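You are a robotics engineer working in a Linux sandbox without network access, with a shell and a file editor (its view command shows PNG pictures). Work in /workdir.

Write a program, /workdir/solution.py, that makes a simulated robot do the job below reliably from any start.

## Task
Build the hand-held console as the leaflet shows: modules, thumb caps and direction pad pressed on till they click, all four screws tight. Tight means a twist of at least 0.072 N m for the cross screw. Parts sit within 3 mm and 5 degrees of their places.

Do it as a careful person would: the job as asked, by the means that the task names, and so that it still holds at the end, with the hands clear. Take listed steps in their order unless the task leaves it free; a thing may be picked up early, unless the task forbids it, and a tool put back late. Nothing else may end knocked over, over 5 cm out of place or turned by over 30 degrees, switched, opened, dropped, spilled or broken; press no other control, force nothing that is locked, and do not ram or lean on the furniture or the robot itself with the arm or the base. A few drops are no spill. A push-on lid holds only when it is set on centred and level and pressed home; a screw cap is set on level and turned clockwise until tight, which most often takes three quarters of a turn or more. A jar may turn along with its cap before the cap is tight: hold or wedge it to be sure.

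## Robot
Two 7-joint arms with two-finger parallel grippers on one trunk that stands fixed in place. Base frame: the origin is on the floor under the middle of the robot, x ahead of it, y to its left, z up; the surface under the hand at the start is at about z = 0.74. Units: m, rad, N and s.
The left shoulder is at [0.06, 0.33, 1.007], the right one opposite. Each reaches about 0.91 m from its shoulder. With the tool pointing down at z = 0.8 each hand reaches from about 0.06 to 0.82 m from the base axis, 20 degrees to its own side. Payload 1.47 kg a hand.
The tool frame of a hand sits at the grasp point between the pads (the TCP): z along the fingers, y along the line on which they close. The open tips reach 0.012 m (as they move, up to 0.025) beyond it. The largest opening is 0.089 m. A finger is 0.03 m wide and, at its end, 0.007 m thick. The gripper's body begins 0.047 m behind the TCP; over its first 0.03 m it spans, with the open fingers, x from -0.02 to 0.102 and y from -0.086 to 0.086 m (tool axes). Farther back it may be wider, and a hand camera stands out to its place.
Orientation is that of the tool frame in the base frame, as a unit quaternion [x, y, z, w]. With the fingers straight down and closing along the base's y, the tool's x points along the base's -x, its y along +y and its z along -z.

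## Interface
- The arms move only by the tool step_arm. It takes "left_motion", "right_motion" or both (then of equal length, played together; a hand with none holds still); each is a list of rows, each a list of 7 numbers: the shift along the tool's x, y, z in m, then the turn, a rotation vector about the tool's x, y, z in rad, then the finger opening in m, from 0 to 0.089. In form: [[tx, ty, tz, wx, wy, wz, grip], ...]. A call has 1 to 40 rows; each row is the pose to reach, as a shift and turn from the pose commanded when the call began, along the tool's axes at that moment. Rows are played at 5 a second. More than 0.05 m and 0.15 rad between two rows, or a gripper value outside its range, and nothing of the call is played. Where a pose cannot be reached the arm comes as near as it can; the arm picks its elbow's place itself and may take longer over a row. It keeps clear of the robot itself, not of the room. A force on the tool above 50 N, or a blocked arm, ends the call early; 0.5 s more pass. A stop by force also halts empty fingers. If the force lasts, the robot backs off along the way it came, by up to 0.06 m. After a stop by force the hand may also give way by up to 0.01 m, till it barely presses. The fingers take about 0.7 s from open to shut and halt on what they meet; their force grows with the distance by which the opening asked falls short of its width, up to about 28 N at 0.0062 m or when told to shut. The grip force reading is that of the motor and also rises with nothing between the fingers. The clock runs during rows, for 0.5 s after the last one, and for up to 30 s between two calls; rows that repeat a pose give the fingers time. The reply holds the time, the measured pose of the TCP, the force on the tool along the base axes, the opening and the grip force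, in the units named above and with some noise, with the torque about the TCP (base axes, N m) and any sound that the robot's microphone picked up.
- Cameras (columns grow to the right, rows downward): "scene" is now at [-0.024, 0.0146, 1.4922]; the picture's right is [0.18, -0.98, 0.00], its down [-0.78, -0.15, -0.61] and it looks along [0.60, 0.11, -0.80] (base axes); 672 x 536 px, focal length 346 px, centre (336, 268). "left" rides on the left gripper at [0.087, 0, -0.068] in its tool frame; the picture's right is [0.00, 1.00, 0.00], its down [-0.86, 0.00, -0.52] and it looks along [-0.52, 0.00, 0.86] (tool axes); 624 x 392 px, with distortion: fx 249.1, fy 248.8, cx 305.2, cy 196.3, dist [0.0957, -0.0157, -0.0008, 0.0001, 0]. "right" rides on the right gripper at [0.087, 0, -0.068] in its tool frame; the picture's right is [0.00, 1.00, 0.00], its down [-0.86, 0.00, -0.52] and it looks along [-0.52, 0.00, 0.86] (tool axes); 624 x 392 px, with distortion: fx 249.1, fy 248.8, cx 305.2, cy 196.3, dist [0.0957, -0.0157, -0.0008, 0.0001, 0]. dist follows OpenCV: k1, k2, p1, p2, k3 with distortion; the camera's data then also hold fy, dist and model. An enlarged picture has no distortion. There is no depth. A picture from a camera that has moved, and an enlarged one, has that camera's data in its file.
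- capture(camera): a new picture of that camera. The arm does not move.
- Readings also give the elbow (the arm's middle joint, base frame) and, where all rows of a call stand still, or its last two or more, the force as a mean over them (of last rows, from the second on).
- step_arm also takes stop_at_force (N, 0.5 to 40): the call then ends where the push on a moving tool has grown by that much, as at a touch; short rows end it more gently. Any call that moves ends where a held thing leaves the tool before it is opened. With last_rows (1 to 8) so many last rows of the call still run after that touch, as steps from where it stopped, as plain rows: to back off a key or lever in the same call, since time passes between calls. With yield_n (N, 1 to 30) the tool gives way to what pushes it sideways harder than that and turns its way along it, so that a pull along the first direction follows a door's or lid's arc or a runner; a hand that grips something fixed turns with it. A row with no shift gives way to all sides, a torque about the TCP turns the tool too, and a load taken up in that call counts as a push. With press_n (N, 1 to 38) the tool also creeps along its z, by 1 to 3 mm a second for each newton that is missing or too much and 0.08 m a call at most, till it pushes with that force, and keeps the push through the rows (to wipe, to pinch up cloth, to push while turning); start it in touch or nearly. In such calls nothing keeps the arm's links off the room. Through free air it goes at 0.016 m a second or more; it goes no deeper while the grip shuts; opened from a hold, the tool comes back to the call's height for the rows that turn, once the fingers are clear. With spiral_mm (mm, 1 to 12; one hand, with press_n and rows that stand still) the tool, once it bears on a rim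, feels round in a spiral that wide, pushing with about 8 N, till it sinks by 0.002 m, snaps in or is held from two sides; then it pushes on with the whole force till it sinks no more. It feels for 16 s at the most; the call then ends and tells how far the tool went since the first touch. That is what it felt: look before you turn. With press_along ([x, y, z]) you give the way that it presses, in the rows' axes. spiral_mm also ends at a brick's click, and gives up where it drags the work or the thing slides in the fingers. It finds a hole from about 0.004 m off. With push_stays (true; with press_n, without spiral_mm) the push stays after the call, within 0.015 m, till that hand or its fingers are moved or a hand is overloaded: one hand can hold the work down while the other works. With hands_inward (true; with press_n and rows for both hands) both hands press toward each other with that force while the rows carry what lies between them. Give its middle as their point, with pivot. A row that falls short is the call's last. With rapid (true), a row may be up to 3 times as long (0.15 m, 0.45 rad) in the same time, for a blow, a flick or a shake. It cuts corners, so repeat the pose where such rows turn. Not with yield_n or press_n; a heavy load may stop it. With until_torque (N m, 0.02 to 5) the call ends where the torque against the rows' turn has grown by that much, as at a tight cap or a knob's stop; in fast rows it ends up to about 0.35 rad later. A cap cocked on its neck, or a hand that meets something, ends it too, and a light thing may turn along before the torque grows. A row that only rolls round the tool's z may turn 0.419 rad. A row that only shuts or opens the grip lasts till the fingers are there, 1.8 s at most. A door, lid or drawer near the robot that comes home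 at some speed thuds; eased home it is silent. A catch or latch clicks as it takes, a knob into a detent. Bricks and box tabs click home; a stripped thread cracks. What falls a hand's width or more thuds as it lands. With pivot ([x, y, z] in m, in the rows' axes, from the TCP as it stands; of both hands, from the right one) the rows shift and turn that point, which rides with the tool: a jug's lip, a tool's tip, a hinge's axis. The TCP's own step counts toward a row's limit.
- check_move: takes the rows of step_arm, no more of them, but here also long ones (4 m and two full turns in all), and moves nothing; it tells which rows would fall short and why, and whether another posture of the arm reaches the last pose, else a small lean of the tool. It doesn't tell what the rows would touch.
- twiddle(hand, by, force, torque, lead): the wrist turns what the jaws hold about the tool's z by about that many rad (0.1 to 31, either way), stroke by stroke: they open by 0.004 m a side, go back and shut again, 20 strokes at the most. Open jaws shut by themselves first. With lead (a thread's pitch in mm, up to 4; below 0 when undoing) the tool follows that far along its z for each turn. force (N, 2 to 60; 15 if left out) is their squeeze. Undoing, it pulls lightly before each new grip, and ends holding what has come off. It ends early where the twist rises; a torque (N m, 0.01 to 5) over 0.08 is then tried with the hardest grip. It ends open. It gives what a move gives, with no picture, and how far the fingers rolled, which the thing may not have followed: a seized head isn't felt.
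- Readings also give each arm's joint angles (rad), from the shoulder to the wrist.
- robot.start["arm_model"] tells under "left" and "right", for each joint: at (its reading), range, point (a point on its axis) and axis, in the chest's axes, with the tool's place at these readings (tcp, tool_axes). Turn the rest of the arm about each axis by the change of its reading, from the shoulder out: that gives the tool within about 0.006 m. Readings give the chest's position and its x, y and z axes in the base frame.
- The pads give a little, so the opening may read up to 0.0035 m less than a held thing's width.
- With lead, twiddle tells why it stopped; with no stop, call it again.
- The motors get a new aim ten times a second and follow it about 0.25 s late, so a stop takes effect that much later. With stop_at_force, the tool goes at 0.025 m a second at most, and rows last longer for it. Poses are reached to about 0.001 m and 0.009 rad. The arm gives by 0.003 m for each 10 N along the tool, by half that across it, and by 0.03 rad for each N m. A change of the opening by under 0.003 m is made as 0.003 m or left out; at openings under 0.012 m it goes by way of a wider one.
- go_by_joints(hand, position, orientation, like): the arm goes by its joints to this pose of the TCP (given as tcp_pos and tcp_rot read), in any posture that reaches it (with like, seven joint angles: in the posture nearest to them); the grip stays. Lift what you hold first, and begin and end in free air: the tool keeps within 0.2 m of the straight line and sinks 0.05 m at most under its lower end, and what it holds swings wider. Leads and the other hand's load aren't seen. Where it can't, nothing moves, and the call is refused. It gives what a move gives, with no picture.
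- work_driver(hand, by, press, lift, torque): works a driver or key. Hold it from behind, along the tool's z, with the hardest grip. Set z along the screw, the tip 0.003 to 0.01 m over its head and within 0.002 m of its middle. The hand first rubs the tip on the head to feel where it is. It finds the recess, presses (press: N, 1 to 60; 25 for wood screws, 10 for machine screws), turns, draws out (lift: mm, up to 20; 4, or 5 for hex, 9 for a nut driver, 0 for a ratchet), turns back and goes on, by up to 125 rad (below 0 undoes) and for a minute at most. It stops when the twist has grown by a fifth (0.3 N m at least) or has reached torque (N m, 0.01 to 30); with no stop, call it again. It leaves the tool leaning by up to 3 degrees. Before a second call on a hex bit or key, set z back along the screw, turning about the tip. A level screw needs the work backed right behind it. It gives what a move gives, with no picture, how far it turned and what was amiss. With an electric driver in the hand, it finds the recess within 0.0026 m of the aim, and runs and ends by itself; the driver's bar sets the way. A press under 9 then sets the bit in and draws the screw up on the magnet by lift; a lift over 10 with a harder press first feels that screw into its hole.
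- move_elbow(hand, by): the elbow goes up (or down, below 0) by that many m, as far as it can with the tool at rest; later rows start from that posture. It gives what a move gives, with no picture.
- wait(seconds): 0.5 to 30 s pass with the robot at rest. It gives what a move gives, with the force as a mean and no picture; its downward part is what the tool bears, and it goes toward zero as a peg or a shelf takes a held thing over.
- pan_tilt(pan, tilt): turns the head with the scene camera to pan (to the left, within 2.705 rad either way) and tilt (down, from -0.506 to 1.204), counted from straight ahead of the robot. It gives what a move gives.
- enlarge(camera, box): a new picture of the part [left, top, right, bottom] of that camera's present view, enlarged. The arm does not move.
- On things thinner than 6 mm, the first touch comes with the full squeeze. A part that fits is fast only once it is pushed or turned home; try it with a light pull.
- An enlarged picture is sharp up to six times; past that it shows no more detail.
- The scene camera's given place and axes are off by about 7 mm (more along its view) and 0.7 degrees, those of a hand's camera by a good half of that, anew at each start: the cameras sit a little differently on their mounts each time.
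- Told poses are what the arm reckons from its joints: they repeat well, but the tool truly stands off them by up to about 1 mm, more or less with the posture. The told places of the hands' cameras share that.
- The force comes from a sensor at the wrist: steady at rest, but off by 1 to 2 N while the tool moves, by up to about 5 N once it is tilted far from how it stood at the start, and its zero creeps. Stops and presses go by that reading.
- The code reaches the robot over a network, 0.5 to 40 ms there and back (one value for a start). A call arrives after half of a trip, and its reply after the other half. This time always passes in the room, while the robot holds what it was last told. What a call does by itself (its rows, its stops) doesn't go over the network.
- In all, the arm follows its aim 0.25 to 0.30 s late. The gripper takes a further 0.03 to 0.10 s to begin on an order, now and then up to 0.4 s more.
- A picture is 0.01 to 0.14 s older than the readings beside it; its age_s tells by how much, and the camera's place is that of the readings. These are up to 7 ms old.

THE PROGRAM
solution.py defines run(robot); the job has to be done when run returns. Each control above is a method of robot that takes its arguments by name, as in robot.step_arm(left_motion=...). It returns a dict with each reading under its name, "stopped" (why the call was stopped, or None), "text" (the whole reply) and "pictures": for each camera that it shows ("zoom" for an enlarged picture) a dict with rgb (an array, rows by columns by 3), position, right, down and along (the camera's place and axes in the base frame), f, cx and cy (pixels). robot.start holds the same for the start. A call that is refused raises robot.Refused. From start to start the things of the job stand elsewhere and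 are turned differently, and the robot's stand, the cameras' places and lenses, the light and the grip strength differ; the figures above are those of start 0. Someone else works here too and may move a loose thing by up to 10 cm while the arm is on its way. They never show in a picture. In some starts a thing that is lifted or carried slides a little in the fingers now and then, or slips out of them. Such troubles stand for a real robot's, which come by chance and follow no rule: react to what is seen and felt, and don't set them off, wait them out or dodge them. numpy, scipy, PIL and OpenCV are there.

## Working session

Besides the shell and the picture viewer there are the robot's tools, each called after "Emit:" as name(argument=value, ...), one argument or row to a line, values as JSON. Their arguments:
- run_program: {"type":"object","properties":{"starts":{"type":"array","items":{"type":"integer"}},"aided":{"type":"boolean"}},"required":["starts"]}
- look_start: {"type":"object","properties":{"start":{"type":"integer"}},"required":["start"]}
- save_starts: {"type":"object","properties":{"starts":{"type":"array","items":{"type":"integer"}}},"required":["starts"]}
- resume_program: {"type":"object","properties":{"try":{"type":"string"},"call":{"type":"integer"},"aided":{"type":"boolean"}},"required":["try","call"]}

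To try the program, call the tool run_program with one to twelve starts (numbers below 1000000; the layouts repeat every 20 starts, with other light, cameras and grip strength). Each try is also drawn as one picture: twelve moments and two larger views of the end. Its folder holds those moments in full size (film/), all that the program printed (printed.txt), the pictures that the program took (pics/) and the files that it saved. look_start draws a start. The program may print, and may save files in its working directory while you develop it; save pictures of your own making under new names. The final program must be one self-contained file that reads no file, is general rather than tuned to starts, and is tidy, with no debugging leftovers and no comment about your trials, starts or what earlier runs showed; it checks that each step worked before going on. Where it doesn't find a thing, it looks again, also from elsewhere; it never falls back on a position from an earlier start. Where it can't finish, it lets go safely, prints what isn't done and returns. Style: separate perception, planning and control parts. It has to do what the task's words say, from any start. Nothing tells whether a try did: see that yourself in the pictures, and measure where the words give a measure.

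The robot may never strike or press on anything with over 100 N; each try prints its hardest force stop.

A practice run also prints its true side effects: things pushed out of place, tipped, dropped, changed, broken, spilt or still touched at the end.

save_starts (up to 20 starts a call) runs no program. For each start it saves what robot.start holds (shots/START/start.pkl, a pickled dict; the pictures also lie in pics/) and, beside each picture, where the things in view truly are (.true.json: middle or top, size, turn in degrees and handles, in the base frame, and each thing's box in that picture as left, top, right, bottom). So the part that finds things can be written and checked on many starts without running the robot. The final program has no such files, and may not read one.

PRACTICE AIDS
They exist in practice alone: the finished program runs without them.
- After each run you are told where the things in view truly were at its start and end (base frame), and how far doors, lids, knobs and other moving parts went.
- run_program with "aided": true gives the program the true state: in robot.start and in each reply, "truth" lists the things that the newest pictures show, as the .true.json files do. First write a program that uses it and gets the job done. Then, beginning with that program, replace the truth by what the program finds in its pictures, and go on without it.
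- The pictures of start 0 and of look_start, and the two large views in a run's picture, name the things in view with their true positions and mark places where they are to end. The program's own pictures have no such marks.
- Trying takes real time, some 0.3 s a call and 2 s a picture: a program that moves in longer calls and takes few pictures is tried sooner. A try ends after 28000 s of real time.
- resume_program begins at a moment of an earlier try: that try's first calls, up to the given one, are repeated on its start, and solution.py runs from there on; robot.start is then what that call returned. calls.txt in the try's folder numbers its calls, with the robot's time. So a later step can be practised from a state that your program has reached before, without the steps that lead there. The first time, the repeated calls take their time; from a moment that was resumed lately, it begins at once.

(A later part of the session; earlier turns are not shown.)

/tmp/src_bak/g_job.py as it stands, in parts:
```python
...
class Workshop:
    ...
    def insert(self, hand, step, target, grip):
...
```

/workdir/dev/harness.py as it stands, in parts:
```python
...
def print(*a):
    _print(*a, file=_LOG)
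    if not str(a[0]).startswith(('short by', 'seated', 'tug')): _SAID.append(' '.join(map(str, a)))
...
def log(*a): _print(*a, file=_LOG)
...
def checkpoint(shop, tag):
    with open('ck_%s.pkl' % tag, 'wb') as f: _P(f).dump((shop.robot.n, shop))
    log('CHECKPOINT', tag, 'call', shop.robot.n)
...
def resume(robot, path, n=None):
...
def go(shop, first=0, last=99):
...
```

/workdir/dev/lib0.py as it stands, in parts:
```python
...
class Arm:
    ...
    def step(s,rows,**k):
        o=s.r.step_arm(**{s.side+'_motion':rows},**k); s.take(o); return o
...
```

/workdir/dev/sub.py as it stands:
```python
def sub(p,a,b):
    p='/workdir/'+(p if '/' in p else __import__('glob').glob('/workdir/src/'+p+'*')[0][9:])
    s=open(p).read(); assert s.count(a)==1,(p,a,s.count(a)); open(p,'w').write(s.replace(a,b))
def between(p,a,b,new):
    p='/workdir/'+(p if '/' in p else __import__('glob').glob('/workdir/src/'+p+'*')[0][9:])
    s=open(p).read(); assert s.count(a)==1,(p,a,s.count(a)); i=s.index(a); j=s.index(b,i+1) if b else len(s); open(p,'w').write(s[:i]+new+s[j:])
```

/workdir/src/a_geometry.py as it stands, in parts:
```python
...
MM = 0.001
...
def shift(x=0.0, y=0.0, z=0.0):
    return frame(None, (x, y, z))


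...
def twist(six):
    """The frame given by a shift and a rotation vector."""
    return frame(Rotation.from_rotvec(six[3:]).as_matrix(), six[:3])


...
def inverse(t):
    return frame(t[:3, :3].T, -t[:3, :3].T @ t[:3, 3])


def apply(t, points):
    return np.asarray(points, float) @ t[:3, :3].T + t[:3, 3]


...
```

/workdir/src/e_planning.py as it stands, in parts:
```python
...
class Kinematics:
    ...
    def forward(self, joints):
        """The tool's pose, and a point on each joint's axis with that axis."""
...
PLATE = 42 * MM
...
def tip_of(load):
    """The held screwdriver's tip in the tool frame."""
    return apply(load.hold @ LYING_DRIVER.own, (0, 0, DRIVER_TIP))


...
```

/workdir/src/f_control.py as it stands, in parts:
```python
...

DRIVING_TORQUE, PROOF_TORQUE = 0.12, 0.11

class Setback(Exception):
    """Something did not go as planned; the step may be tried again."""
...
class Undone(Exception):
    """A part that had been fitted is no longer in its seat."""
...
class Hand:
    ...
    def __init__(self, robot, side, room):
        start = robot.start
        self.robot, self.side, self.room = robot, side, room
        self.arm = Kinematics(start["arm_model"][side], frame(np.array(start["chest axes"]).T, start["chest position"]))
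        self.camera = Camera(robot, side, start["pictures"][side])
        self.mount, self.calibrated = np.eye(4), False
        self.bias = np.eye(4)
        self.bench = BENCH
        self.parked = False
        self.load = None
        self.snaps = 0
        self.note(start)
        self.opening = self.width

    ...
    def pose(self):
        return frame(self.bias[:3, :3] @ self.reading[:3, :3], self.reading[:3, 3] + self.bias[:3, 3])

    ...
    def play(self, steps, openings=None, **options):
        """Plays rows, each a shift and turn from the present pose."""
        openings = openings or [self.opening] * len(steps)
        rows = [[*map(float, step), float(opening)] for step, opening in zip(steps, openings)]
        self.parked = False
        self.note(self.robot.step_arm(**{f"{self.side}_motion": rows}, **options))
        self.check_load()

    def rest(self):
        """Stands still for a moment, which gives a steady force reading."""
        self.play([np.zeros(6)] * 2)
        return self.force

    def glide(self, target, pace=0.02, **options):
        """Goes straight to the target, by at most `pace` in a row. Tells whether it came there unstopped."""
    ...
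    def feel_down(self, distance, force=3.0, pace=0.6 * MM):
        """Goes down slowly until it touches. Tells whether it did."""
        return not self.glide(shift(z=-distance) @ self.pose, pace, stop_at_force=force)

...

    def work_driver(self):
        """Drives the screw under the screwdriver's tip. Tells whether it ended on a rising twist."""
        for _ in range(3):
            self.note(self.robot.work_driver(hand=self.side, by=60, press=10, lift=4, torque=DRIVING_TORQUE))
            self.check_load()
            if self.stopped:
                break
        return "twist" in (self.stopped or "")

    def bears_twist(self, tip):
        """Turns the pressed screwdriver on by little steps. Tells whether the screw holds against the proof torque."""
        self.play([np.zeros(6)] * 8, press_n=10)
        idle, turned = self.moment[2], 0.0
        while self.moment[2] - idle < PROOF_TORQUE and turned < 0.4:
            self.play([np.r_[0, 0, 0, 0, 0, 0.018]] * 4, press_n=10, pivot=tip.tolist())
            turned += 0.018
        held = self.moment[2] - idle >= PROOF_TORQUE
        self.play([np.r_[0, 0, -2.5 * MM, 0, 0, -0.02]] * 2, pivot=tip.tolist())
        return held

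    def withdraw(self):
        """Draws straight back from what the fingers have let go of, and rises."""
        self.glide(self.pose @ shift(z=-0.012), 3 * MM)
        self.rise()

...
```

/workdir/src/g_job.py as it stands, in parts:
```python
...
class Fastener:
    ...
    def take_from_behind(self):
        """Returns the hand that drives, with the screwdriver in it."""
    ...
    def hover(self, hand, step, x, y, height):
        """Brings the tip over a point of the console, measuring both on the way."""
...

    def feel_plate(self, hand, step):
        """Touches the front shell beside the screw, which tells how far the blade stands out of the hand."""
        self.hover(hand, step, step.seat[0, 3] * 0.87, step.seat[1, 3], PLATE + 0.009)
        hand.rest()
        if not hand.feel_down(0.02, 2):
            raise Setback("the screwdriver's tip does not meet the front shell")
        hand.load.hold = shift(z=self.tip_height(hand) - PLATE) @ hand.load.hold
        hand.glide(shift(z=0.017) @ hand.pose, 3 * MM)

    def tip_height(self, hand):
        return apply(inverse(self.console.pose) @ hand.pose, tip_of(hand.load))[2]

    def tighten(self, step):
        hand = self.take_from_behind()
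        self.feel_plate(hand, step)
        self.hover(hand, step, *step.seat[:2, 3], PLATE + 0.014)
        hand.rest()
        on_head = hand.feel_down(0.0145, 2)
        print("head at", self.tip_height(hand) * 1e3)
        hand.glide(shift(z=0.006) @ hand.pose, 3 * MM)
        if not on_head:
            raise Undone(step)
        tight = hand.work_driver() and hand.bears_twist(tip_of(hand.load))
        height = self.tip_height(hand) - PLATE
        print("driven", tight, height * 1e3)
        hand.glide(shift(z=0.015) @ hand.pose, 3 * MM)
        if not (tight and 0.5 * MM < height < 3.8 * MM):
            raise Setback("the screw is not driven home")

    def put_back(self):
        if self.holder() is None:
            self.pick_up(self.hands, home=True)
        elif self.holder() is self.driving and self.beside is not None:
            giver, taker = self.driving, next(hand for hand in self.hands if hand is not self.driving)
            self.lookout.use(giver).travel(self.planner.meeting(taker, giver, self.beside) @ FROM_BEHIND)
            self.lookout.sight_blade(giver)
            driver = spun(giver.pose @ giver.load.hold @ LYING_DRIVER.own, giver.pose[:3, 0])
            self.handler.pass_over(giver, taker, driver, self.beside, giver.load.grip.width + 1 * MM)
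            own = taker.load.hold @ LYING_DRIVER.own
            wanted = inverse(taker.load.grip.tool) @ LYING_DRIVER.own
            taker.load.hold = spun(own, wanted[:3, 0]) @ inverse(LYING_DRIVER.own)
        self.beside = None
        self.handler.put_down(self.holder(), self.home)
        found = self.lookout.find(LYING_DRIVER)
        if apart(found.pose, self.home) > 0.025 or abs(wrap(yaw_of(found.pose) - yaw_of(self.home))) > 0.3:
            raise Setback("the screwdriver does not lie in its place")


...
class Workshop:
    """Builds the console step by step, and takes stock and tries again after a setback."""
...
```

View /workdir/runs/044_start0/film.png

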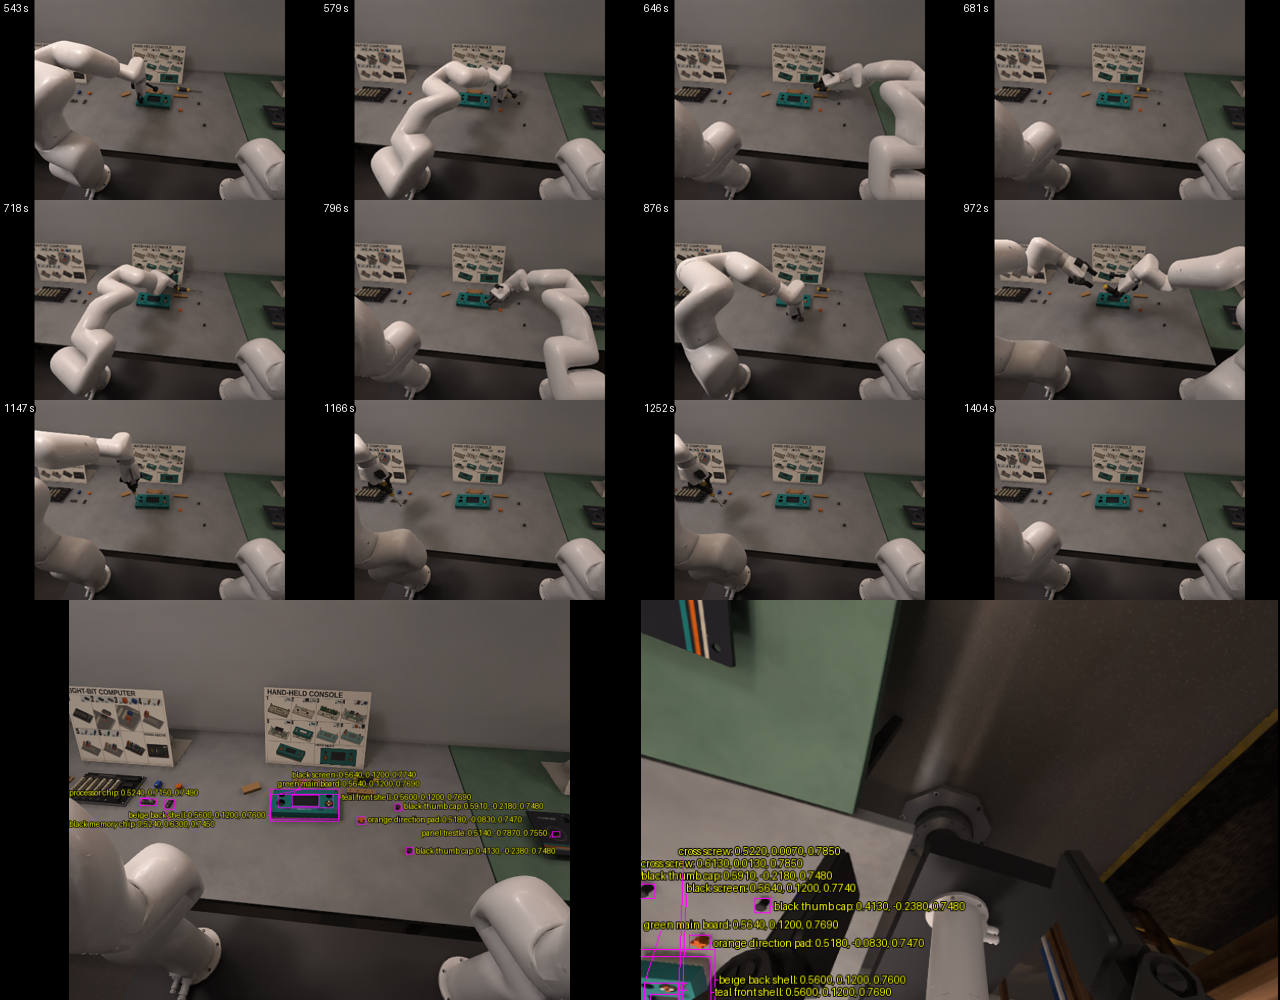

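```bash
cd /workdir; ./ln 044 385 420 230; echo; ./ln 044 452 468 230;  echo; ./ln 044 503 517 230; grep -n "work_driver" runs/044*/calls.txt | cut -c1-400
```

```text
> hover left screw [304s]
 #833 t991 go_b l [0.01 0.02 0.14 2.02 0.49 1.2 0.56] p [505.3 169.7 981.9] F [1.3 -0.9 -1.4] M [150. 180. -120.] w33.7 g27 
 #834 t993 go_b l [0.07 0.04 0.18 1.95 -0. 1.16 -0.] p [529. 210.3 984.] F [1.1 -0.5 -1.1] M [100. 170. -10.] w33.7 g28 
 #835 t994 step l 1x[-0.62 -0.25 0.81 3.76 -1.9 -1.6 0.] sf5 p [527.9 211. 984.] F [0.8 -0.9 -0.5] M [140. 120. 0.] w33.7 g27 
 track front shell [836, 837] (571.5 112.3 754.3 yaw -91.4 tilt 0.5) q0.88 s137 moved [0.05 -1.19 0.42 -2. -8.26 -8.11]
 blade_fit [838] q0.93 c0.11 tip moved [0.07 0.13 0.03]
 #839 t995 step l 1x[0.86 0.31 -0.84 -2.54 2.54 -1.25 0.] p [529. 210.1 984.3] F [1.2 -0.6 -1.1] M [100. 190. -10.] w33.7 g28 
 #840 t996 step l 2x[-0.4 -0.25 12.69 -2.54 2.54 -1.25 0.] sf5 p [528.1 210.9 971.4] F [1. -0.9 -0.3] M [150. 160. 0.] w33.7 g27 
 track front shell [841, 842] (572.1 112.3 754.5 yaw -91.2 tilt 0.8) q0.85 s133 moved [-0.05 0.6 0.21 -2.82 -13.63 3.65]
 blade_fit [843] q0.92 c0.12 tip moved [-0.15 0.06 0.]
 #844 t997 step l 2x[0.88 0.3 2.33 2.49 -7.13 7.36 0.] p [529.3 210.1 969.6] F [0.7 -1. -1.] M [160. 110. 10.] w33.7 g28 
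 #845 t998 step l 2x[0 0.] p [529.2 210.2 969.3] F [0.7 -0.9 -0.8] M [140. 120. 0.] w33.7 g27 
 #846 t1002 step l 34x[0.07 0.04 20. 0. 0. 0. 0.] sf2 p [529.7 210.1 962.] F [1.3 -0.6 0.6] M [100. 190. 0.] w33.7 g27 STOP16
 #847 t1004 step l 6x[-0.06 -0.04 -17. 0. 0. 0. 0.] p [529. 210.1 979.4] F [1.1 -1.2 -1.3] M [190. 180. -10.] w33.7 g27 
> hover left screw [315s]
 #848 t1004 step l 1x[-0.03 -0.02 -7.13 0. 0. 0. 0.] p [529.3 210.5 986.3] F [1. -0.4 -1.4] M [60. 170. -10.] w33.7 g28 
 #849 t1005 step l 1x[-3.69 -14.08 -3.47 -2.27 3.51 -32.5 0.] p [529. 224.6 989.4] F [1. -0.2 -1.2] M [50. 150. -10.] w33.7 g28 
 track front shell [850, 851] (572.5 112.7 754.7 yaw -91.0 tilt 0.4) q0.86 s132 moved [-0.42 0.35 0.24 -6.37 0.09 3.28]
 blade_fit [852] q0.89 c0.10 tip moved [-0.93 -0.04 0.04]
 #853 t1006 step l 1x[1.22 -0.01 2.71 5.41 1.83 2.23 0.] p [530.3 224.3 987.3] F [1.2 -0.7 -1.1] M [110. 200. 0.] w33.7 g27 
 #854 t1007 step l 1x[-0.14 0.04 7.5 -5.2 -3.02 -5.95 0.] sf5 p [530.1 224.8 978.8] F [0.8 -0.3 -0.9] M [60. 130. 10.] w33.7 g28 
 track front shell [855, 856] (572.7 112.5 754.9 yaw -90.9 tilt 0.4) q0.88 s134 moved [0.18 0.2 0.18 -6.09 0.75 1.99]
 blade_fit [857] q0.90 c0.12 tip moved [-0.1 0.04 0.02]
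 #858 t1009 step l 2x[0.38 0.34 1.36 5.91 2.82 2.77 0.] p [530.9 223.8 977.9] F [1.2 -0.6 -0.9] M [90. 190. 0.] w33.7 g28 
 #859 t1010 step l 2x[-0.62 -0.45 0.46 -2.71 -2.25 2.77 0.] p [530.4 224.7 978.2] F [1. -0.9 -0.9] M [150. 160. 0.] w33.7 g27 
 #860 t1011 step l 2x[0.07 0.32 0.76 0.17 5.47 2.77 0.] p [530.4 223.7 976.3] F [0.7 -0.8 -0.6] M [120. 120. 0.] w33.7 g27 
 #861 t1012 step l 2x[0 0.] p [530.4 223.8 976.6] F [0.8 -0.7 -0.7] M [110. 130. 0.] w33.7 g28 
 #862 t1016 step l 25x[-0.03 0.04 14.5 0. 0. 0. 0.] sf2 p [529.9 223.9 968.4] F [1.1 -0.8 -0.1] M [70. 140. 0.] w33.7 g27 STOP18
head at 46.96240173068572
 #863 t1017 step l 2x[-0.01 -0.01 -6. 0. 0. 0. 0.] p [530.5 224.3 974.] F [0.9 -0.4 -1.2] M [80. 150. -10.] w33.7 g28 
 #864 t1085 work l [0.02 0.03 0.2 1.98 0.01 1.15 -2.4] {'by': 60, 'press': 10, 'lift': 4, 'torque': 0.12} p [522.6 224.6 972.4] F [1. -0.4 -1.6] M [80. 160. -10.] w33.7 g27 turned: 6.667 
 #865 t1148 work l [0.06 0.04 0.15 1.98 0.04 1.18 -2.49] {'by': 60, 'press': 10, 'lift': 4, 'torque': 0.12} p [515.1 224. 967.8] F [1. -0.5 -1.3] M [80. 160. -20.] w33.2 g27 turned: 14.504 
 #866 t1159 work l [0.05 0.03 0.16 2. 0.04 1.17 -2.42] {'by': 60, 'press': 10, 'lift': 4, 'torque': 0.12} p [514.6 223.4 966.8] F [1.1 -0.5 -1.3] M [90. 180. -20.] w33.2 g27 turned: 0.0 | stopped: the bit has found no recess STOP:
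driven False 3.5301147277779847
 #867 t1160 step l 6x[1.03 0. -14.96 0. 0. 0. 0.] p [514. 222.9 982.7] F [1. -0.4 -1.2] M [80. 160. -20.] w33.2 g27 
setback: the screw is not driven home

 #901 t1190 step l 1x[-3.34 -13.66 -4.99 1.57 -4.3 -32.09 0.] p [523.7 222. 990.] F [1.1 -0.3 -1.] M [60. 170. 0.] w33.2 g27 
 track front shell [902, 903] (561.2 117.8 754.6 yaw -86.7 tilt 0.4) q0.91 s153 moved [0.42 -0.3 0.25 -5.18 -4.97 -4.6]
 blade_fit [904] q0.89 c0.09 tip moved [0.08 -0.11 0.02]
 #905 t1192 step l 1x[0.45 0. 4.97 1.46 -3.01 -5.86 0.] p [524.2 221.8 985.] F [0.9 -0.2 -1.2] M [40. 140. 0.] w33.2 g28 
 #906 t1192 step l 1x[-0.09 -0.08 8.12 1.45 -3.01 4.3 0.] sf5 p [524.9 220.5 977.] F [1. -0.8 -1.] M [140. 150. -10.] w33.2 g28 
 track front shell [907, 908] (561.6 118.0 754.3 yaw -86.5 tilt 0.3) q0.89 s146 moved [-0.16 0.32 -0.25 -3.69 -2.8 4.09]
 blade_fit [909] q0.88 c0.10 tip moved [-0.15 0.04 0.01]
 #910 t1194 step l 2x[-0.69 -0.82 1.4 -3.96 8.1 3.05 0.] p [523.7 222. 975.2] F [1.3 -0.2 -1.2] M [40. 190. 0.] w33.2 g28 
 #911 t1195 step l 2x[0.81 0.36 -0.41 1.1 -0.53 -7.11 0.] p [524.8 222.3 975.7] F [1.2 -0.6 -0.6] M [110. 170. -10.] w33.2 g27 
 #912 t1196 step l 2x[-0.2 0.91 0.09 1.09 -0.53 3.05 0.] p [524.7 221.1 976.3] F [1.4 -0.6 -1.2] M [110. 220. 0.] w33.2 g27 
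 #913 t1197 step l 2x[0 0.] p [524.6 221.2 976.3] F [1.3 -0.1 -0.9] M [40. 200. -10.] w33.2 g27 
 #914 t1201 step l 25x[-0.01 -0.02 14.5 0. 0. 0. 0.] sf2 p [524.7 221. 967.3] F [1.3 -0.2 -0.5] M [30. 160. -10.] w33.2 g27 STOP17
head at 47.65321330911718
 #915 t1202 step l 2x[0.02 0.01 -6. 0. 0. 0. 0.] p [524.3 221.5 973.4] F [1. -0.2 -1.1] M [40. 150. 0.] w33.2 g27 
 #916 t1244 work l [0.28 -0.06 -0.07 2.12 0.07 1.07 -1.76] {'by': 60, 'press': 10, 'lift': 4, 'torque': 0.12} p [498.3 223.5 961.9] F [0.8 -0.4 -0.5] M [70. 220. -20.] w33.2 g27 turned: 2.845 | stopped: the bit has left its recess
driven False -0.3776835334033876
 #917 t1246 step l 6x[0.99 -0.16 -14.97 0. 0. 0. 0.] p [498.3 223.6 976.9] F [0.8 -0.6 -1.3] M [100. 140. -20.] w33.2 g28 

 #953 t1274 step l 1x[-4.4 -14.61 -4.41 1.97 -0.23 -28.03 0.] p [532.5 221.1 988.6] F [1.3 -0.4 -1.3] M [70. 190. 0.] w33.2 g27 
 track front shell [954, 955] (562.8 117.6 754.2 yaw -87.3 tilt 0.4) q0.90 s166 moved [0.12 0.17 -0.04 -6.36 -0.91 -0.32]
 blade_fit [956] q0.89 c0.07 tip moved [-0.35 -0.16 0.02]
 #957 t1275 step l 1x[-0.23 0.8 4.64 0.07 0.11 -4.25 0.] p [533. 219.6 984.8] F [1.5 -0.2 -1.5] M [50. 210. 0.] w33.2 g27 
 #958 t1276 step l 1x[-1.06 -0.55 9.06 0.07 0.11 -4.25 0.] sf5 p [530.9 220.8 975.6] F [1.1 -0.1 -1.5] M [30. 170. 10.] w33.2 g27 
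 track front shell [959, 960] (562.9 117.5 754.6 yaw -87.2 tilt 0.3) q0.95 s158 moved [0.08 0.07 0.37 -5.21 -1.44 1.59]
 blade_fit [961] q0.88 c0.08 tip moved [-0.06 0.07 0.01]
 #962 t1277 step l 2x[2.13 0.07 0.83 -2.33 -8. 4.97 0.] p [532.7 220.4 975.1] F [1.6 0. -1.8] M [10. 240. 0.] w33.2 g26 
 #963 t1278 step l 2x[0 0.] p [532.6 220.4 975.1] F [1.7 -0.1 -1.8] M [40. 250. 10.] w33.2 g27 
 #964 t1283 step l 25x[-0.01 -0.04 14.5 0. 0. 0. 0.] sf2 p [532.4 220.5 964.5] F [0.8 -0.4 -0.7] M [130. 230. 0.] w33.2 g27 STOP19
head at 45.78532467006197
 #965 t1284 step l 3x[-0.02 0.01 -6. 0. 0. 0. 0.] p [532.4 220.2 970.8] F [1.1 -0.3 -1.2] M [60. 160. 0.] w33.2 g28 
 #966 t1348 work l [0.09 0.08 0.18 1.93 -0.1 1.26 2.6] {'by': 60, 'press': 10, 'lift': 4, 'torque': 0.12} p [511.4 225.5 966.8] F [0.8 0.3 0.] M [0. 200. 20.] w33.2 g26 turned: 4.573 | stopped: the bit has found no recess STOP:the
driven False 4.661561455525827
 #967 t1350 step l 6x[2.2 0.08 -14.84 0. 0. 0. 0.] p [510.8 225.8 981.7] F [1.4 -0.1 -1.1] M [40. 200. 10.] w33.2 g27 
864:864 1085.0 s work_driver
865:865 1147.5 s work_driver
866:866 1158.7 s work_driver
916:916 1244.1 s work_driver
966:966 1348.3 s work_driver
```

```bash
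cd /workdir; grep -l "work_driver\|twiddle" runs/*/calls.txt; ls dev
```

```text
runs/023_start0/calls.txt
runs/024_start0/calls.txt
runs/025_start0/calls.txt
runs/026_start0/calls.txt
runs/027_start0/calls.txt
runs/028_start0/calls.txt
runs/029_start0/calls.txt
runs/030_start0/calls.txt
runs/031_start0/calls.txt
runs/032_start0/calls.txt
runs/042_start0/calls.txt
runs/044_start0/calls.txt
ck.txt
e1.py
fake.py
fv.py
g1.pkl
g1.py
g2.pkl
g2.py
g3.pkl
g3.py
g4.py
g5.py
g6.py
g_job_old.txt
geo.py
harness.py
k1.py
kin0.py
lib0.py
load.py
m1.py
m10.py
m11.py
m12.py
m13.py
m2.py
m3.py
m4.py
m5.py
m6.py
m7.py
m8.py
m9.py
mont.py
multi.pkl
off.py
refine.py
sub.py
surveys
t1.py
t2.py
t3.py
t4.py
t5.py
t6.py
t7.py
t8.py
t9.py
u1.py
views0.pkl
x1.py
x10.py
x11.py
x12.py
x2.py
x3.py
x4.py
x5.py
x6.py
x7.py
x8.py
x9.py
```

```bash
cd /workdir; for r in 031 032; do echo == $r; grep "#" runs/$r*/log.txt | sed 's/  */ /g; s/ r[0-9.]* / /; s/\[ /[/g; s/, .pivot.*}/}/; s/0\. 0\. 0\. 0\. 0\. 0\./0/' | cut -c1-190 | tail -22; done; python3 -c "
import pickle;s=pickle.load(open('shots/0/start.pkl','rb'));print(s['arm_model']['left']['range'])"
```

```text
== 031
 #684 t929 go_b l [0.59 0.29 0.04 1.59 -0.01 1.25 0.33] p [515.7 2. 991.7] F [0.8 -0.5 -1. ] M [70. 130. -10.] w33.2 g28 
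 #688 t930 step l 1x[3.7 3.01 6.66 3.33 -0.2 -2.39 0. ] p [517.7 -1.9 984.6] F [1.1 -1. -1.1] M [150. 160. 0.] w33.2 g28 
 #689 t931 step l 2x[0.63 -0.13 10.49 3.33 -0.2 -2.09 0. ] {'stop_at_force': 5} p [518.9 -2.2 975.1] F [1.4 0. -0.3] M [-10. 210. 0.] w33.2 g28 
 #693 t933 step l 2x[-0.92 -0.31 2.94 -4.59 3.67 6.59 0. ] p [518.1 -1.4 971.6] F [1.1 -0.6 -0.8] M [90. 170. 0.] w33.2 g27 
 #694 t934 step l 2x[0.07 0.21 -0.57 1.82 -7.4 -1.33 0. ] p [518. -2.1 972.1] F [0.9 -0.7 -1.2] M [110. 140. 10.] w33.2 g28 
 #695 t934 step l 2x[-0.04 -0.49 -0.06 -4.59 3.67 -1.33 0. ] p [518.1 -0.9 972.1] F [1.1 -0.5 -0.9] M [70. 180. 0.] w33.2 g28 
 #696 t936 step l 2x[0 0.] p [518.1 -1.1 972.4] F [1.1 -0.5 -0.8] M [80. 170. -10.] w33.2 g27 
 #697 t940 step l 26x[0.01 -0.05 15. 0. 0. 0. 0. ] {'stop_at_force': 2} p [518.4 -1.1 962.5] F [1.7 -1.2 -0.2] M [130. 110. 0.] w33.2 g27 stopped in row 21 (left hand): the force on the tool
 #698 t941 step l 2x[0 0.] p [518.5 -1.1 962.5] F [1.5 -0.6 -0.2] M [60. 120. 0.] w33.2 g28 
 #702 t943 step l 3x[0.01 0.02 -7. 0. 0. 0. 0. ] p [517.7 -1.3 969.8] F [1.4 -0.5 -1.5] M [80. 220. 0.] w33.2 g28 
 #703 t962 work l [0.55 0.3 0.1 1.67 -0.03 1.15 -0.01] {'by': 20, 'press': 10, 'lift': 4, 'torque': 0.12} p [516.6 -1.2 961.3] F [1.3 -0.3 0.1] M [60. 180. -10.] w33.2 g28 turned: 0.07 | sto
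== 032
 #712 t974 step l 6x[0. 0. 0. 0. 0. 30. 0.] {'press_n': 10} p [517.7 -2.8 961.3] F [-0.3 -0.3 9.1] M [80. 360. 230.] w33.2 g27 
 #713 t976 step l 6x[0. 0. 0. 0. 0. 30. 0.] {'press_n': 10} p [517.9 -3.3 961.4] F [-0.2 -0.5 9.8] M [160. 320. 250.] w33.2 g28 
 #714 t978 step l 6x[0. 0. 0. 0. 0. 30. 0.] {'press_n': 10} p [518.6 -2.6 961.4] F [0.4 -0.4 9.2] M [80. 330. 240.] w33.2 g28 
 #715 t980 step l 6x[0. 0. 0. 0. 0. 30. 0.] {'press_n': 10} p [518.4 -3. 961.4] F [0. -0.6 9.2] M [100. 320. 240.] w33.2 g27 
 #716 t982 step l 6x[0. 0. 0. 0. 0. 30. 0.] {'press_n': 10} p [518.1 -3.2 961.4] F [0.1 -0.3 9.3] M [70. 350. 260.] w33.2 g28 
 #717 t983 step l 6x[0. 0. 0. 0. 0. 30. 0.] {'press_n': 10} p [517.7 -2. 961.4] F [-0.1 -1.2 8.5] M [100. 330. 260.] w33.2 g28 
 #718 t985 step l 6x[0. 0. 0. 0. 0. 30. 0.] {'press_n': 10} p [517.9 -2.5 961.4] F [0. -0.4 8.9] M [90. 340. 270.] w33.2 g28 
 #719 t987 step l 6x[0. 0. 0. 0. 0. 30. 0.] {'press_n': 10} p [517.6 -3. 961.3] F [-0.1 -0.6 9.2] M [100. 340. 260.] w33.2 g27 
 #720 t988 step l 6x[0. 0. 0. 0. 0. 30. 0.] {'press_n': 10} p [518.3 -1.7 961.3] F [-0.9 -0.7 9.2] M [-40. 310. 260.] w33.2 g27 
 #721 t990 step l 6x[0. 0. 0. 0. 0. 30. 0.] {'press_n': 10} p [518.3 -2. 961.3] F [-0.2 -1. 10.2] M [100. 360. 250.] w33.2 g28 
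 #722 t992 step l 6x[0. 0. 0. 0. 0. 30. 0.] {'press_n': 10} p [518.1 -2.2 961.3] F [0.3 -0.9 8.9] M [50. 320. 240.] w33.2 g28 
 #723 t994 step l 6x[0. 0. 0. 0. 0. 30. 0.] {'press_n': 10} p [517.7 -2.7 961.3] F [-0.1 -1.2 10.3] M [170. 330. 250.] w33.2 g27 
 #724 t996 step l 6x[0. 0. 0. 0. 0. 30. 0.] {'press_n': 10} p [517.7 -2.2 961.3] F [-0.5 -1.1 9.1] M [50. 250. 250.] w33.2 g28 
 #725 t997 step l 6x[0. 0. 0. 0. 0. 30. 0.] {'press_n': 10} p [517.8 -2.3 961.3] F [0.1 -1.2 9. ] M [80. 300. 240.] w33.2 g28 
 #726 t999 step l 6x[0. 0. 0. 0. 0. 30. 0.] {'press_n': 10} p [518.4 -1.9 961.3] F [0.5 -1.2 8.9] M [60. 320. 300.] w33.2 g28 
 #727 t1001 step l 6x[0. 0. 0. 0. 0. 30. 0.] {'press_n': 10} p [519. -2.2 961.2] F [0.1 -0.5 9.1] M [40. 290. 280.] w33.2 g28 
 #728 t1003 step l 6x[0. 0. 0. 0. 0. 30. 0.] {'press_n': 10} p [518.6 -2.7 961.1] F [-0.2 -1.3 10.4] M [210. 330. 280.] w33.2 g28 
 #729 t1004 step l 6x[0. 0. 0. 0. 0. 30. 0.] {'press_n': 10} p [518.7 -3.1 961.3] F [0. -1.7 9. ] M [120. 290. 320.] w33.2 g28 
 #730 t1006 step l 6x[0. 0. 0. 0. 0. 30. 0.] {'press_n': 10} p [517.9 -3.3 961.3] F [0.6 -1.4 9. ] M [180. 260. 270.] w33.2 g27 
 #731 t1008 step l 6x[0. 0. 0. 0. 0. 30. 0.] {'press_n': 10} p [518.8 -3.3 961.3] F [0.1 -0.9 9.3] M [120. 250. 310.] w33.2 g28 
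 #732 t1010 step l 6x[0. 0. 0. 0. 0. 30. 0.] {'press_n': 10} p [518.1 -2.5 961.2] F [0.1 -1.2 8.8] M [190. 240. 260.] w33.2 g28 
 #733 t1011 step l 6x[0. 0. 0. 0. 0. 30. 0.] {'press_n': 10} p [518.3 -2.8 961.4] F [0. -0.7 9.9] M [190. 340. 280.] w33.2 g27 
[[-3.05433, 3.05433], [-2.02458, 2.05949], [-3.05433, 3.05433], [-0.05236, 3.15905], [-3.05433, 3.05433], [-1.65806, 3.10669], [-3.05433, 3.05433]]
```

```bash
cd /workdir; cat > /tmp/e3.py <<'EOF'
import sys; sys.path.insert(0,'dev')
from sub import *
between('f_', "    def work_driver(self):", "    def bears_twist(", '''    def roll(self, tip, angle, pace, back=0.0, **options):
        """Draws back along the tool, and turns it about the line through the tip of what it holds."""
        count = int(np.ceil(abs(angle) / pace))
        turns = np.r_[0, 0, 0, np.linspace(0, angle, count + 1)]
        self.play([np.r_[0, 0, -back, 0, 0, turn] for turn in turns], pivot=tip.tolist(), **options)

    def drive(self, tip):
        """Turns the screw under the screwdriver's tip, stroke by stroke. Tells whether it ended on a rising twist."""
        self.roll(tip, -STROKE / 2 - self.joints[6], 0.4)
        for _ in range(MOST_STROKES):
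            self.roll(tip, STROKE, 0.145, press_n=DRIVING_FORCE, until_torque=SNUG_TORQUE)
            if self.stopped:
                return "torque" in self.stopped
            self.roll(tip, -STROKE, 0.4, back=7 * MM)
        return False

''')
sub('f_', "DRIVING_TORQUE, PROOF_TORQUE = 0.12, 0.11", "STROKE, MOST_STROKES = 1.5 * np.pi, 12\nDRIVING_FORCE, SNUG_TORQUE, PROOF_TORQUE = 7, 0.05, 0.11")
sub('g_', "hand.work_driver() and", "hand.drive(tip_of(hand.load)) and")
EOF
python3 /tmp/e3.py; cat > dev/m3.py <<'EOF'
def main(robot):
    shop = resume(robot, '044_start0/ck_12.pkl')
    Workshop.TRIES = 1
    h = shop.fastener.take_from_behind()
    log('axis', h.arm.forward(h.joints)[2][6] @ h.pose[:3, 2], 'tip', tip_of(h.load) * 1e3)
    checkpoint(shop, 'a')
    go(shop, 13, 14)
EOF
./mk m3
```

```text
(no output)
```

Emit:
resume_program(
  try="044_start0",
  call=788,
)

```text
start 0: the program ran to its end; ended at 1133 s after 107 calls; force stops 0; side effects: hand driver is still touched; picture: runs/045_start0/film.png
truly, at the start (base frame, m): beige back shell middle [0.573, 0.107, 0.76], turned -92.0 degrees; silver flat battery middle [0.385, -0.046, 0.745], turned 127.0 degrees; green main board middle [0.687, 0.122, 0.77], turned -90.0 degrees; black screen middle [0.632, 0.345, 0.757], turned -59.0 degrees; teal front shell middle [0.445, 0.411, 0.754], turned -63.0 degrees; round speaker middle [0.665, -0.201, 0.744], turned 134.0 degrees; round speaker middle [0.461, -0.31, 0.744], turned 36.0 degrees; blue processor module middle [0.424, 0.12, 0.747], turned -41.0 degrees; red amplifier module middle [0.542, -0.322, 0.747], turned -96.0 degrees; black thumb cap middle [0.591, -0.218, 0.748], turned -160.0 degrees; black thumb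 cap middle [0.413, -0.238, 0.748], turned -40.0 degrees; orange direction pad middle [0.518, -0.083, 0.747], turned 12.0 degrees; cross screw middle [0.656, -0.18, 0.744], turned 110.0 degrees; cross screw middle [0.765, -0.036, 0.744], turned -73.0 degrees; cross screw middle [0.606, -0.064, 0.744], turned 72.0 degrees; screw block middle [0.654, -0.085, 0.747], turned -90.0 degrees
truly, at the end (base frame, m): beige back shell middle [0.57, 0.115, 0.76], turned -91.0 degrees; green main board middle [0.574, 0.115, 0.769], turned -91.0 degrees; black screen middle [0.573, 0.115, 0.774], turned -91.0 degrees; teal front shell middle [0.57, 0.115, 0.769], turned -91.0 degrees; black thumb cap middle [0.591, -0.218, 0.748], turned -160.0 degrees; black thumb cap middle [0.413, -0.238, 0.748], turned -40.0 degrees; orange direction pad middle [0.518, -0.083, 0.747], turned 12.0 degrees; cross screw middle [0.617, 0.225, 0.785], turned 86.0 degrees; cross screw middle [0.614, 0.004, 0.785], turned -59.0 degrees; cross screw middle [0.523, 0.005, 0.785], turned -60.0 degrees; cross screw middle [0.525, 0.226, 0.781], turned 175.0 degrees; cross screwdriver middle [0.525, 0.226, 0.897], turned 164.0 degrees; beech block middle [0.632, 0.345, 0.747], turned -59.0 degrees; board trestle middle [0.687, 0.122, 0.747], turned -90.0 degrees; leaflet middle [0.883, 0.115, 0.873], turned -90.0 degrees; screw block middle [0.654, -0.085, 0.747], turned -90.0 degrees
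head at 47.51167438242346
driven True -0.4533165060079322
setback: the screw is not driven home
FAILED tighten a screw
```

```bash
cd /workdir; grep -n "axis\|CHECK" runs/045*/log.txt; n=$(grep -n "^head at" runs/045*/log.txt | cut -d: -f1); ./ln 045 $((n-2)) $((n+50)) 200 | sed "s/'press_n'/pn/; s/'until_torque'/ut/; s/{'pivot[^}]*}//"
```

```text
43:axis -0.9999986294861947 tip [  0.45   0.16 177.5 ]
44:CHECKPOINT a call 833
 #861 t1013 step l 2x[0 0.] p [529. 224.6 976.6] F [0.8 -0.7 -0.7] M [110. 140. 0.] w33.7 g27 
 #862 t1018 step l 25x[-0.01 -0.02 14.5 0. 0. 0. 0.] sf2 p [528.9 224.8 967.] F [0.1 -0.7 -0.3] M [180. 220. 0.] w33.7 g28 STOP19
head at 47.51167438242346
 #863 t1018 step l 2x[-0.02 0.01 -6. 0. 0. 0. 0.] p [529. 224.8 973.2] F [1. -0.9 -1.4] M [150. 170. 0.] w33.7 g28 
 #864 t1021 step l 10x[0. 0. -0. 0. 0. -2354.19 0.]  p [527. 225.9 973.3] F [0.9 -1. -1.3] M [160. 160. -10.] w33.7 g28 
 #865 t1029 step l 37x[0. 0. -0. 0. 0. 4712.39 0.]  p [527.9 224.2 965.3] F [-0.2 0.1
 #866 t1033 step l 16x[0. 0. -7. 0. 0. -4712.39 0.]  p [528.2 225.5 967.2] F [1.1 -0.7 -1.1] M [110. 180. -10.] w33.7 g28
 #867 t1041 step l 37x[0. 0. -0. 0. 0. 4712.39 0.]  p [528.7 224.7 964.6] F [0.2 -0.5
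 #868 t1045 step l 16x[0. 0. -7. 0. 0. -4712.39 0.]  p [528.3 226.4 967.2] F [0.8 -1.1 -0.8] M [140. 140. -10.] w33.2 g28
 #869 t1053 step l 37x[0. 0. -0. 0. 0. 4712.39 0.]  p [529.1 224.9 964.1] F [0.2 -0.6
 #870 t1057 step l 16x[0. 0. -7. 0. 0. -4712.39 0.]  p [528.5 225.5 966.1] F [1.1 -0.6 -0.7] M [110. 180. 0.] w33.2 g29 
 #871 t1066 step l 37x[0. 0. -0. 0. 0. 4712.39 0.]  p [529.1 223.9 963.4] F [-0.3 0. 
 #872 t1069 step l 16x[0. 0. -7. 0. 0. -4712.39 0.]  p [527.2 224.1 965.6] F [0.9 -0.8 -1.3] M [120. 150. -10.] w33.2 g28
 #873 t1077 step l 37x[0. 0. -0. 0. 0. 4712.39 0.]  p [528.6 225.5 962.7] F [-0.3 -0.
 #874 t1081 step l 16x[0. 0. -7. 0. 0. -4712.39 0.]  p [528.1 225.1 965.8] F [1.1 -0.9 -1.6] M [140. 180. 0.] w33.2 g28 
 #875 t1089 step l 37x[0. 0. -0. 0. 0. 4712.39 0.]  p [528.2 224.8 961.9] F [-0.1 -0.
 #876 t1093 step l 16x[0. 0. -7. 0. 0. -4712.39 0.]  p [527.3 225.4 964.6] F [1. -0.8 -1.2] M [130. 150. 0.] w33.2 g28 
 #877 t1102 step l 37x[0. 0. -0. 0. 0. 4712.39 0.]  p [529.2 224.7 961.3] F [0.3 0. 5
 #878 t1105 step l 16x[0. 0. -7. 0. 0. -4712.39 0.]  p [527.9 225.6 963.7] F [0.7 -0.6 -1.2] M [110. 110. 0.] w33.2 g28 
 #879 t1110 step l 37x[0. 0. -0. 0. 0. 4712.39 0.]  p [528.5 225. 961.1] F [1.2 -1. 0
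 #880 t1113 step l 8x[0 0.] {pn: 10} p [529.8 224.6 961.] F [1. -1.1 8.5] M [110. 270. 10.] w33.2 g28 
 #881 t1114 step l 4x[0. 0. 0. 0. 0. 18. 0.] {pn: 10} p [531. 223.6 961.1] F [0.3 -1.2 8.5] M [110. 250. 10.] w33.2 g28 
 #882 t1115 step l 4x[0. 0. 0. 0. 0. 18. 0.] {pn: 10} p [530.4 223.8 960.9] F [0.1 -1. 9.7] M [90. 300. 20.] w33.2 g28 
 #883 t1117 step l 4x[0. 0. 0. 0. 0. 18. 0.] {pn: 10} p [530.9 224.5 960.9] F [0.9 -1.4 9.9] M [150. 300. 20.] w33.2 g28 
 #884 t1118 step l 4x[0. 0. 0. 0. 0. 18. 0.] {pn: 10} p [530.5 223.9 960.9] F [0.2 -1. 10.1] M [170. 250. 40.] w33.2 g28 
 #885 t1120 step l 4x[0. 0. 0. 0. 0. 18. 0.] {pn: 10} p [530.6 224.4 960.9] F [0.5 -1.1 9.2] M [110. 170. 50.] w33.2 g28 
 #886 t1121 step l 4x[0. 0. 0. 0. 0. 18. 0.] {pn: 10} p [530. 223.9 961.1] F [1.2 -0.8 8.1] M [20. 190. 60.] w33.2 g28 
 #887 t1122 step l 4x[0. 0. 0. 0. 0. 18. 0.] {pn: 10} p [530.1 223.8 961.1] F [0.8 -0.8 9.6] M [20. 200. 70.] w33.2 g27 
 #888 t1124 step l 4x[0. 0. 0. 0. 0. 18. 0.] {pn: 10} p [530.1 223.7 961.1] F [1. -1.2 9.2] M [70. 220. 80.] w33.2 g28 
 #889 t1125 step l 4x[0. 0. 0. 0. 0. 18. 0.] {pn: 10} p [530.2 223.6 961.1] F [0.7 -0.7 9.5] M [20. 180. 70.] w33.2 g28 
 #890 t1126 step l 4x[0. 0. 0. 0. 0. 18. 0.] {pn: 10} p [530.2 223.4 961.] F [0.7 -1. 9.3] M [70. 180. 50.] w33.2 g28 
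 #891 t1128 step l 4x[0. 0. 0. 0. 0. 18. 0.] {pn: 10} p [529.8 224.3 961.] F [0.1 -1.2 9.4] M [50. 110. 100.] w33.2 g28 
 #892 t1129 step l 4x[0. 0. 0. 0. 0. 18. 0.] {pn: 10} p [530.4 223.3 960.9] F [0.6 -0.9 8.] M [110. 140. 110.] w33.2 g28 
 #893 t1130 step l 4x[0. 0. 0. 0. 0. 18. 0.] {pn: 10} p [531.2 223.1 961.1] F [1. -0.8 7.9] M [70. 130. 130.] w33.2 g28 
 #894 t1131 step l 2x[0. 0. -2.5 0. 0. -20. 0.]  p [530.4 224. 961.] F [1.6 -1.3 5.9] M [50. 150. 10.] w33.2 g28 
driven True -0.4533165060079322
 #895 t1133 step l 5x[0.17 0.08 -15. 0. 0. 0. 0.] p [529.2 225. 971.7] F [0.6 -0.9 -1.5] M [150. 100. 0.] w33.2 g28 
setback: the screw is not driven home
FAILED tighten a screw
```

```bash
cd /workdir; cat > /tmp/e4.py <<'EOF'
import sys; sys.path.insert(0,'dev')
from sub import *
between('f_', "    def drive(self, tip):", "    def withdraw(self):", '''    def drive(self, tip, seated):
        """Turns the screw under the screwdriver's tip, stroke by stroke, and slowly near the height `seated`.

        Tells whether it ended on a rising twist.
        """
        sense = np.sign(self.arm.forward(self.joints)[2][6] @ self.pose[:3, 2])
        self.roll(tip, -STROKE / 2 - sense * self.joints[6], 0.4)
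        pace = SLOW_ROLL
        for _ in range(MOST_STROKES):
            self.roll(tip, STROKE, pace, press_n=DRIVING_FORCE, until_torque=SNUG_TORQUE)
            if self.stopped:
                return "torque" in self.stopped
            pace = 0.3 if apply(self.pose, tip)[2] > seated + 1.8 * MM else SLOW_ROLL
            self.roll(tip, -STROKE, 0.4, back=8.5 * MM)
        return False

    def bears_twist(self, tip):
        """Turns the pressed screwdriver on by little steps. Tells whether the screw holds against the proof torque."""
        self.play([np.zeros(6)] * 8, press_n=10)
        for _ in range(20):
            self.play([np.r_[0, 0, 0, 0, 0, 0.03]] * 4, press_n=10, pivot=tip.tolist())
            if self.moment[2] > self.idle_twist + PROOF_TORQUE:
                return True
        return False

''')
sub('f_', "        pace = SLOW_ROLL\n", "        pace, self.idle_twist = SLOW_ROLL, self.moment[2]\n")
sub('f_', "        self.snaps = 0\n", "        self.snaps, self.idle_twist = 0, 0.0\n")
sub('f_', "STROKE, MOST_STROKES = 1.5 * np.pi, 12", "STROKE, MOST_STROKES, SLOW_ROLL = 1.5 * np.pi, 12, 0.145")
sub('f_', "7, 0.05, 0.11", "7, 0.06, 0.12")
between('g_', "    def feel_plate(self, hand, step):", "    def put_back(self):", '''    def feel_plate(self, hand, step):
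        """Touches the front shell beside the screw. Returns the height of the tip at the touch."""
        self.hover(hand, step, step.seat[0, 3] * 0.87, step.seat[1, 3], PLATE + 0.009)
        hand.rest()
        if not hand.feel_down(0.02, 2):
            raise Setback("the screwdriver's tip does not meet the front shell")
        touch = apply(hand.pose, tip_of(hand.load))
        error = apply(inverse(self.console.pose), touch)[2] - PLATE
        hand.load.hold = shift(z=error) @ hand.load.hold
        hand.glide(shift(z=0.017) @ hand.pose, 3 * MM)
        return touch[2] - error

    def tighten(self, step):
        """Drives a screw until it bears the proof torque. The tip in a seated screw is level with the shell's face."""
        def height():
            return apply(hand.pose, tip_of(hand.load))[2] - plate
        hand = self.take_from_behind()
        plate = self.feel_plate(hand, step)
        self.hover(hand, step, *step.seat[:2, 3], PLATE + 0.014)
        hand.rest()
        on_head = hand.feel_down(height() + 1.5 * MM, 2)
        print("head at", height() * 1e3)
        hand.glide(shift(z=0.006) @ hand.pose, 3 * MM)
        if not on_head:
            raise Undone(step)
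        tight = hand.drive(tip_of(hand.load), plate) and hand.bears_twist(tip_of(hand.load))
        seated = -3 * MM < height() < 1.5 * MM
        print("driven", tight, height() * 1e3)
        hand.roll(tip_of(hand.load), -0.2, 0.1)
        hand.glide(shift(z=0.025) @ hand.pose, 3 * MM)
        if not (tight and seated):
            raise Setback("the screw is not driven home")

''')
EOF
python3 /tmp/e4.py; cat > dev/m3.py <<'EOF'
def main(robot):
    shop = resume(robot, '044_start0/ck_12.pkl')
    Workshop.TRIES = 2
    go(shop, 13, 99)
EOF
./mk m3; sed -i "s/ s\/, .pivot.\*}\/}\/;/ s\/.pivot.: \\\\[[^]]*\\\\],* *\/\/; s\/.press_n.: \/pn\/; s\/.until_torque.: \/ut\/;/" ln; cat ln
```

```text
#!/bin/bash
# ln RUN from to [width] : compact full log lines
sed -n "$2,$3p" $(ls -d runs/$1*)/log.txt | sed 's/  */ /g; s/ r[0-9.]* / /; s/{.stop_at_force.: \([0-9.]*\)}/sf\1/; s/ tilt 0.0//; s/\[ /[/g; s/ \]/]/g; s/stopped in row \([0-9]*\).*/STOP\1/; s/.pivot.: \[[^]]*\],* *//; s/.press_n.: /pn/; s/.until_torque.: /ut/; s/0\. 0\. 0\. 0\. 0\. 0\./0/' | cut -c1-${4:-170}
```

Emit:
resume_program(
  try="044_start0",
  call=788,
)

```text
start 0: the program ran to its end; ended at 1227 s after 222 calls; force stops 0; side effects: none; picture: runs/046_start0/film.png
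truly, at the start (base frame, m): beige back shell middle [0.573, 0.107, 0.76], turned -92.0 degrees; silver flat battery middle [0.385, -0.046, 0.745], turned 127.0 degrees; green main board middle [0.687, 0.122, 0.77], turned -90.0 degrees; black screen middle [0.632, 0.345, 0.757], turned -59.0 degrees; teal front shell middle [0.445, 0.411, 0.754], turned -63.0 degrees; round speaker middle [0.665, -0.201, 0.744], turned 134.0 degrees; round speaker middle [0.461, -0.31, 0.744], turned 36.0 degrees; blue processor module middle [0.424, 0.12, 0.747], turned -41.0 degrees; red amplifier module middle [0.542, -0.322, 0.747], turned -96.0 degrees; black thumb cap middle [0.591, -0.218, 0.748], turned -160.0 degrees; black thumb cap middle [0.413, -0.238, 0.748], turned -40.0 degrees; orange direction pad middle [0.518, -0.083, 0.747], turned 12.0 degrees; cross screw middle [0.656, -0.18, 0.744], turned 110.0 degrees; cross screw middle [0.765, -0.036, 0.744], turned -73.0 degrees; cross screw middle [0.606, -0.064, 0.744], turned 72.0 degrees; screw block middle [0.654, -0.085, 0.747], turned -90.0 degrees
truly, at the end (base frame, m): beige back shell middle [0.569, 0.115, 0.76], turned -90.0 degrees; green main board middle [0.573, 0.115, 0.769], turned -90.0 degrees; black screen middle [0.573, 0.114, 0.774], turned -90.0 degrees; teal front shell middle [0.569, 0.115, 0.769], turned -90.0 degrees; round speaker middle [0.539, 0.173, 0.747], turned -166.0 degrees; black thumb cap middle [0.591, -0.218, 0.748], turned -160.0 degrees; black thumb cap middle [0.413, -0.238, 0.748], turned -40.0 degrees; orange direction pad middle [0.518, -0.083, 0.747], turned 12.0 degrees; cross screw middle [0.616, 0.225, 0.785], turned 87.0 degrees; cross screw middle [0.614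, 0.004, 0.785], turned -58.0 degrees; cross screw middle [0.523, 0.004, 0.785], turned -60.0 degrees; cross screw middle [0.525, 0.226, 0.781], turned 172.0 degrees; processor chip middle [0.524, 0.715, 0.749], turned -90.0 degrees; panel trestle middle [0.514, -0.787, 0.755], turned -90.0 degrees; black memory chip middle [0.524, 0.63, 0.745], turned 0.0 degrees
head at 6.32438692879711
driven True 0.12165804450881001
head at 8.002590845961333
setback: row 5 steps farther than a row can; nothing moved
head at 8.674297088776651
setback: row 5 steps farther than a row can; nothing moved
FAILED tighten a screw
```

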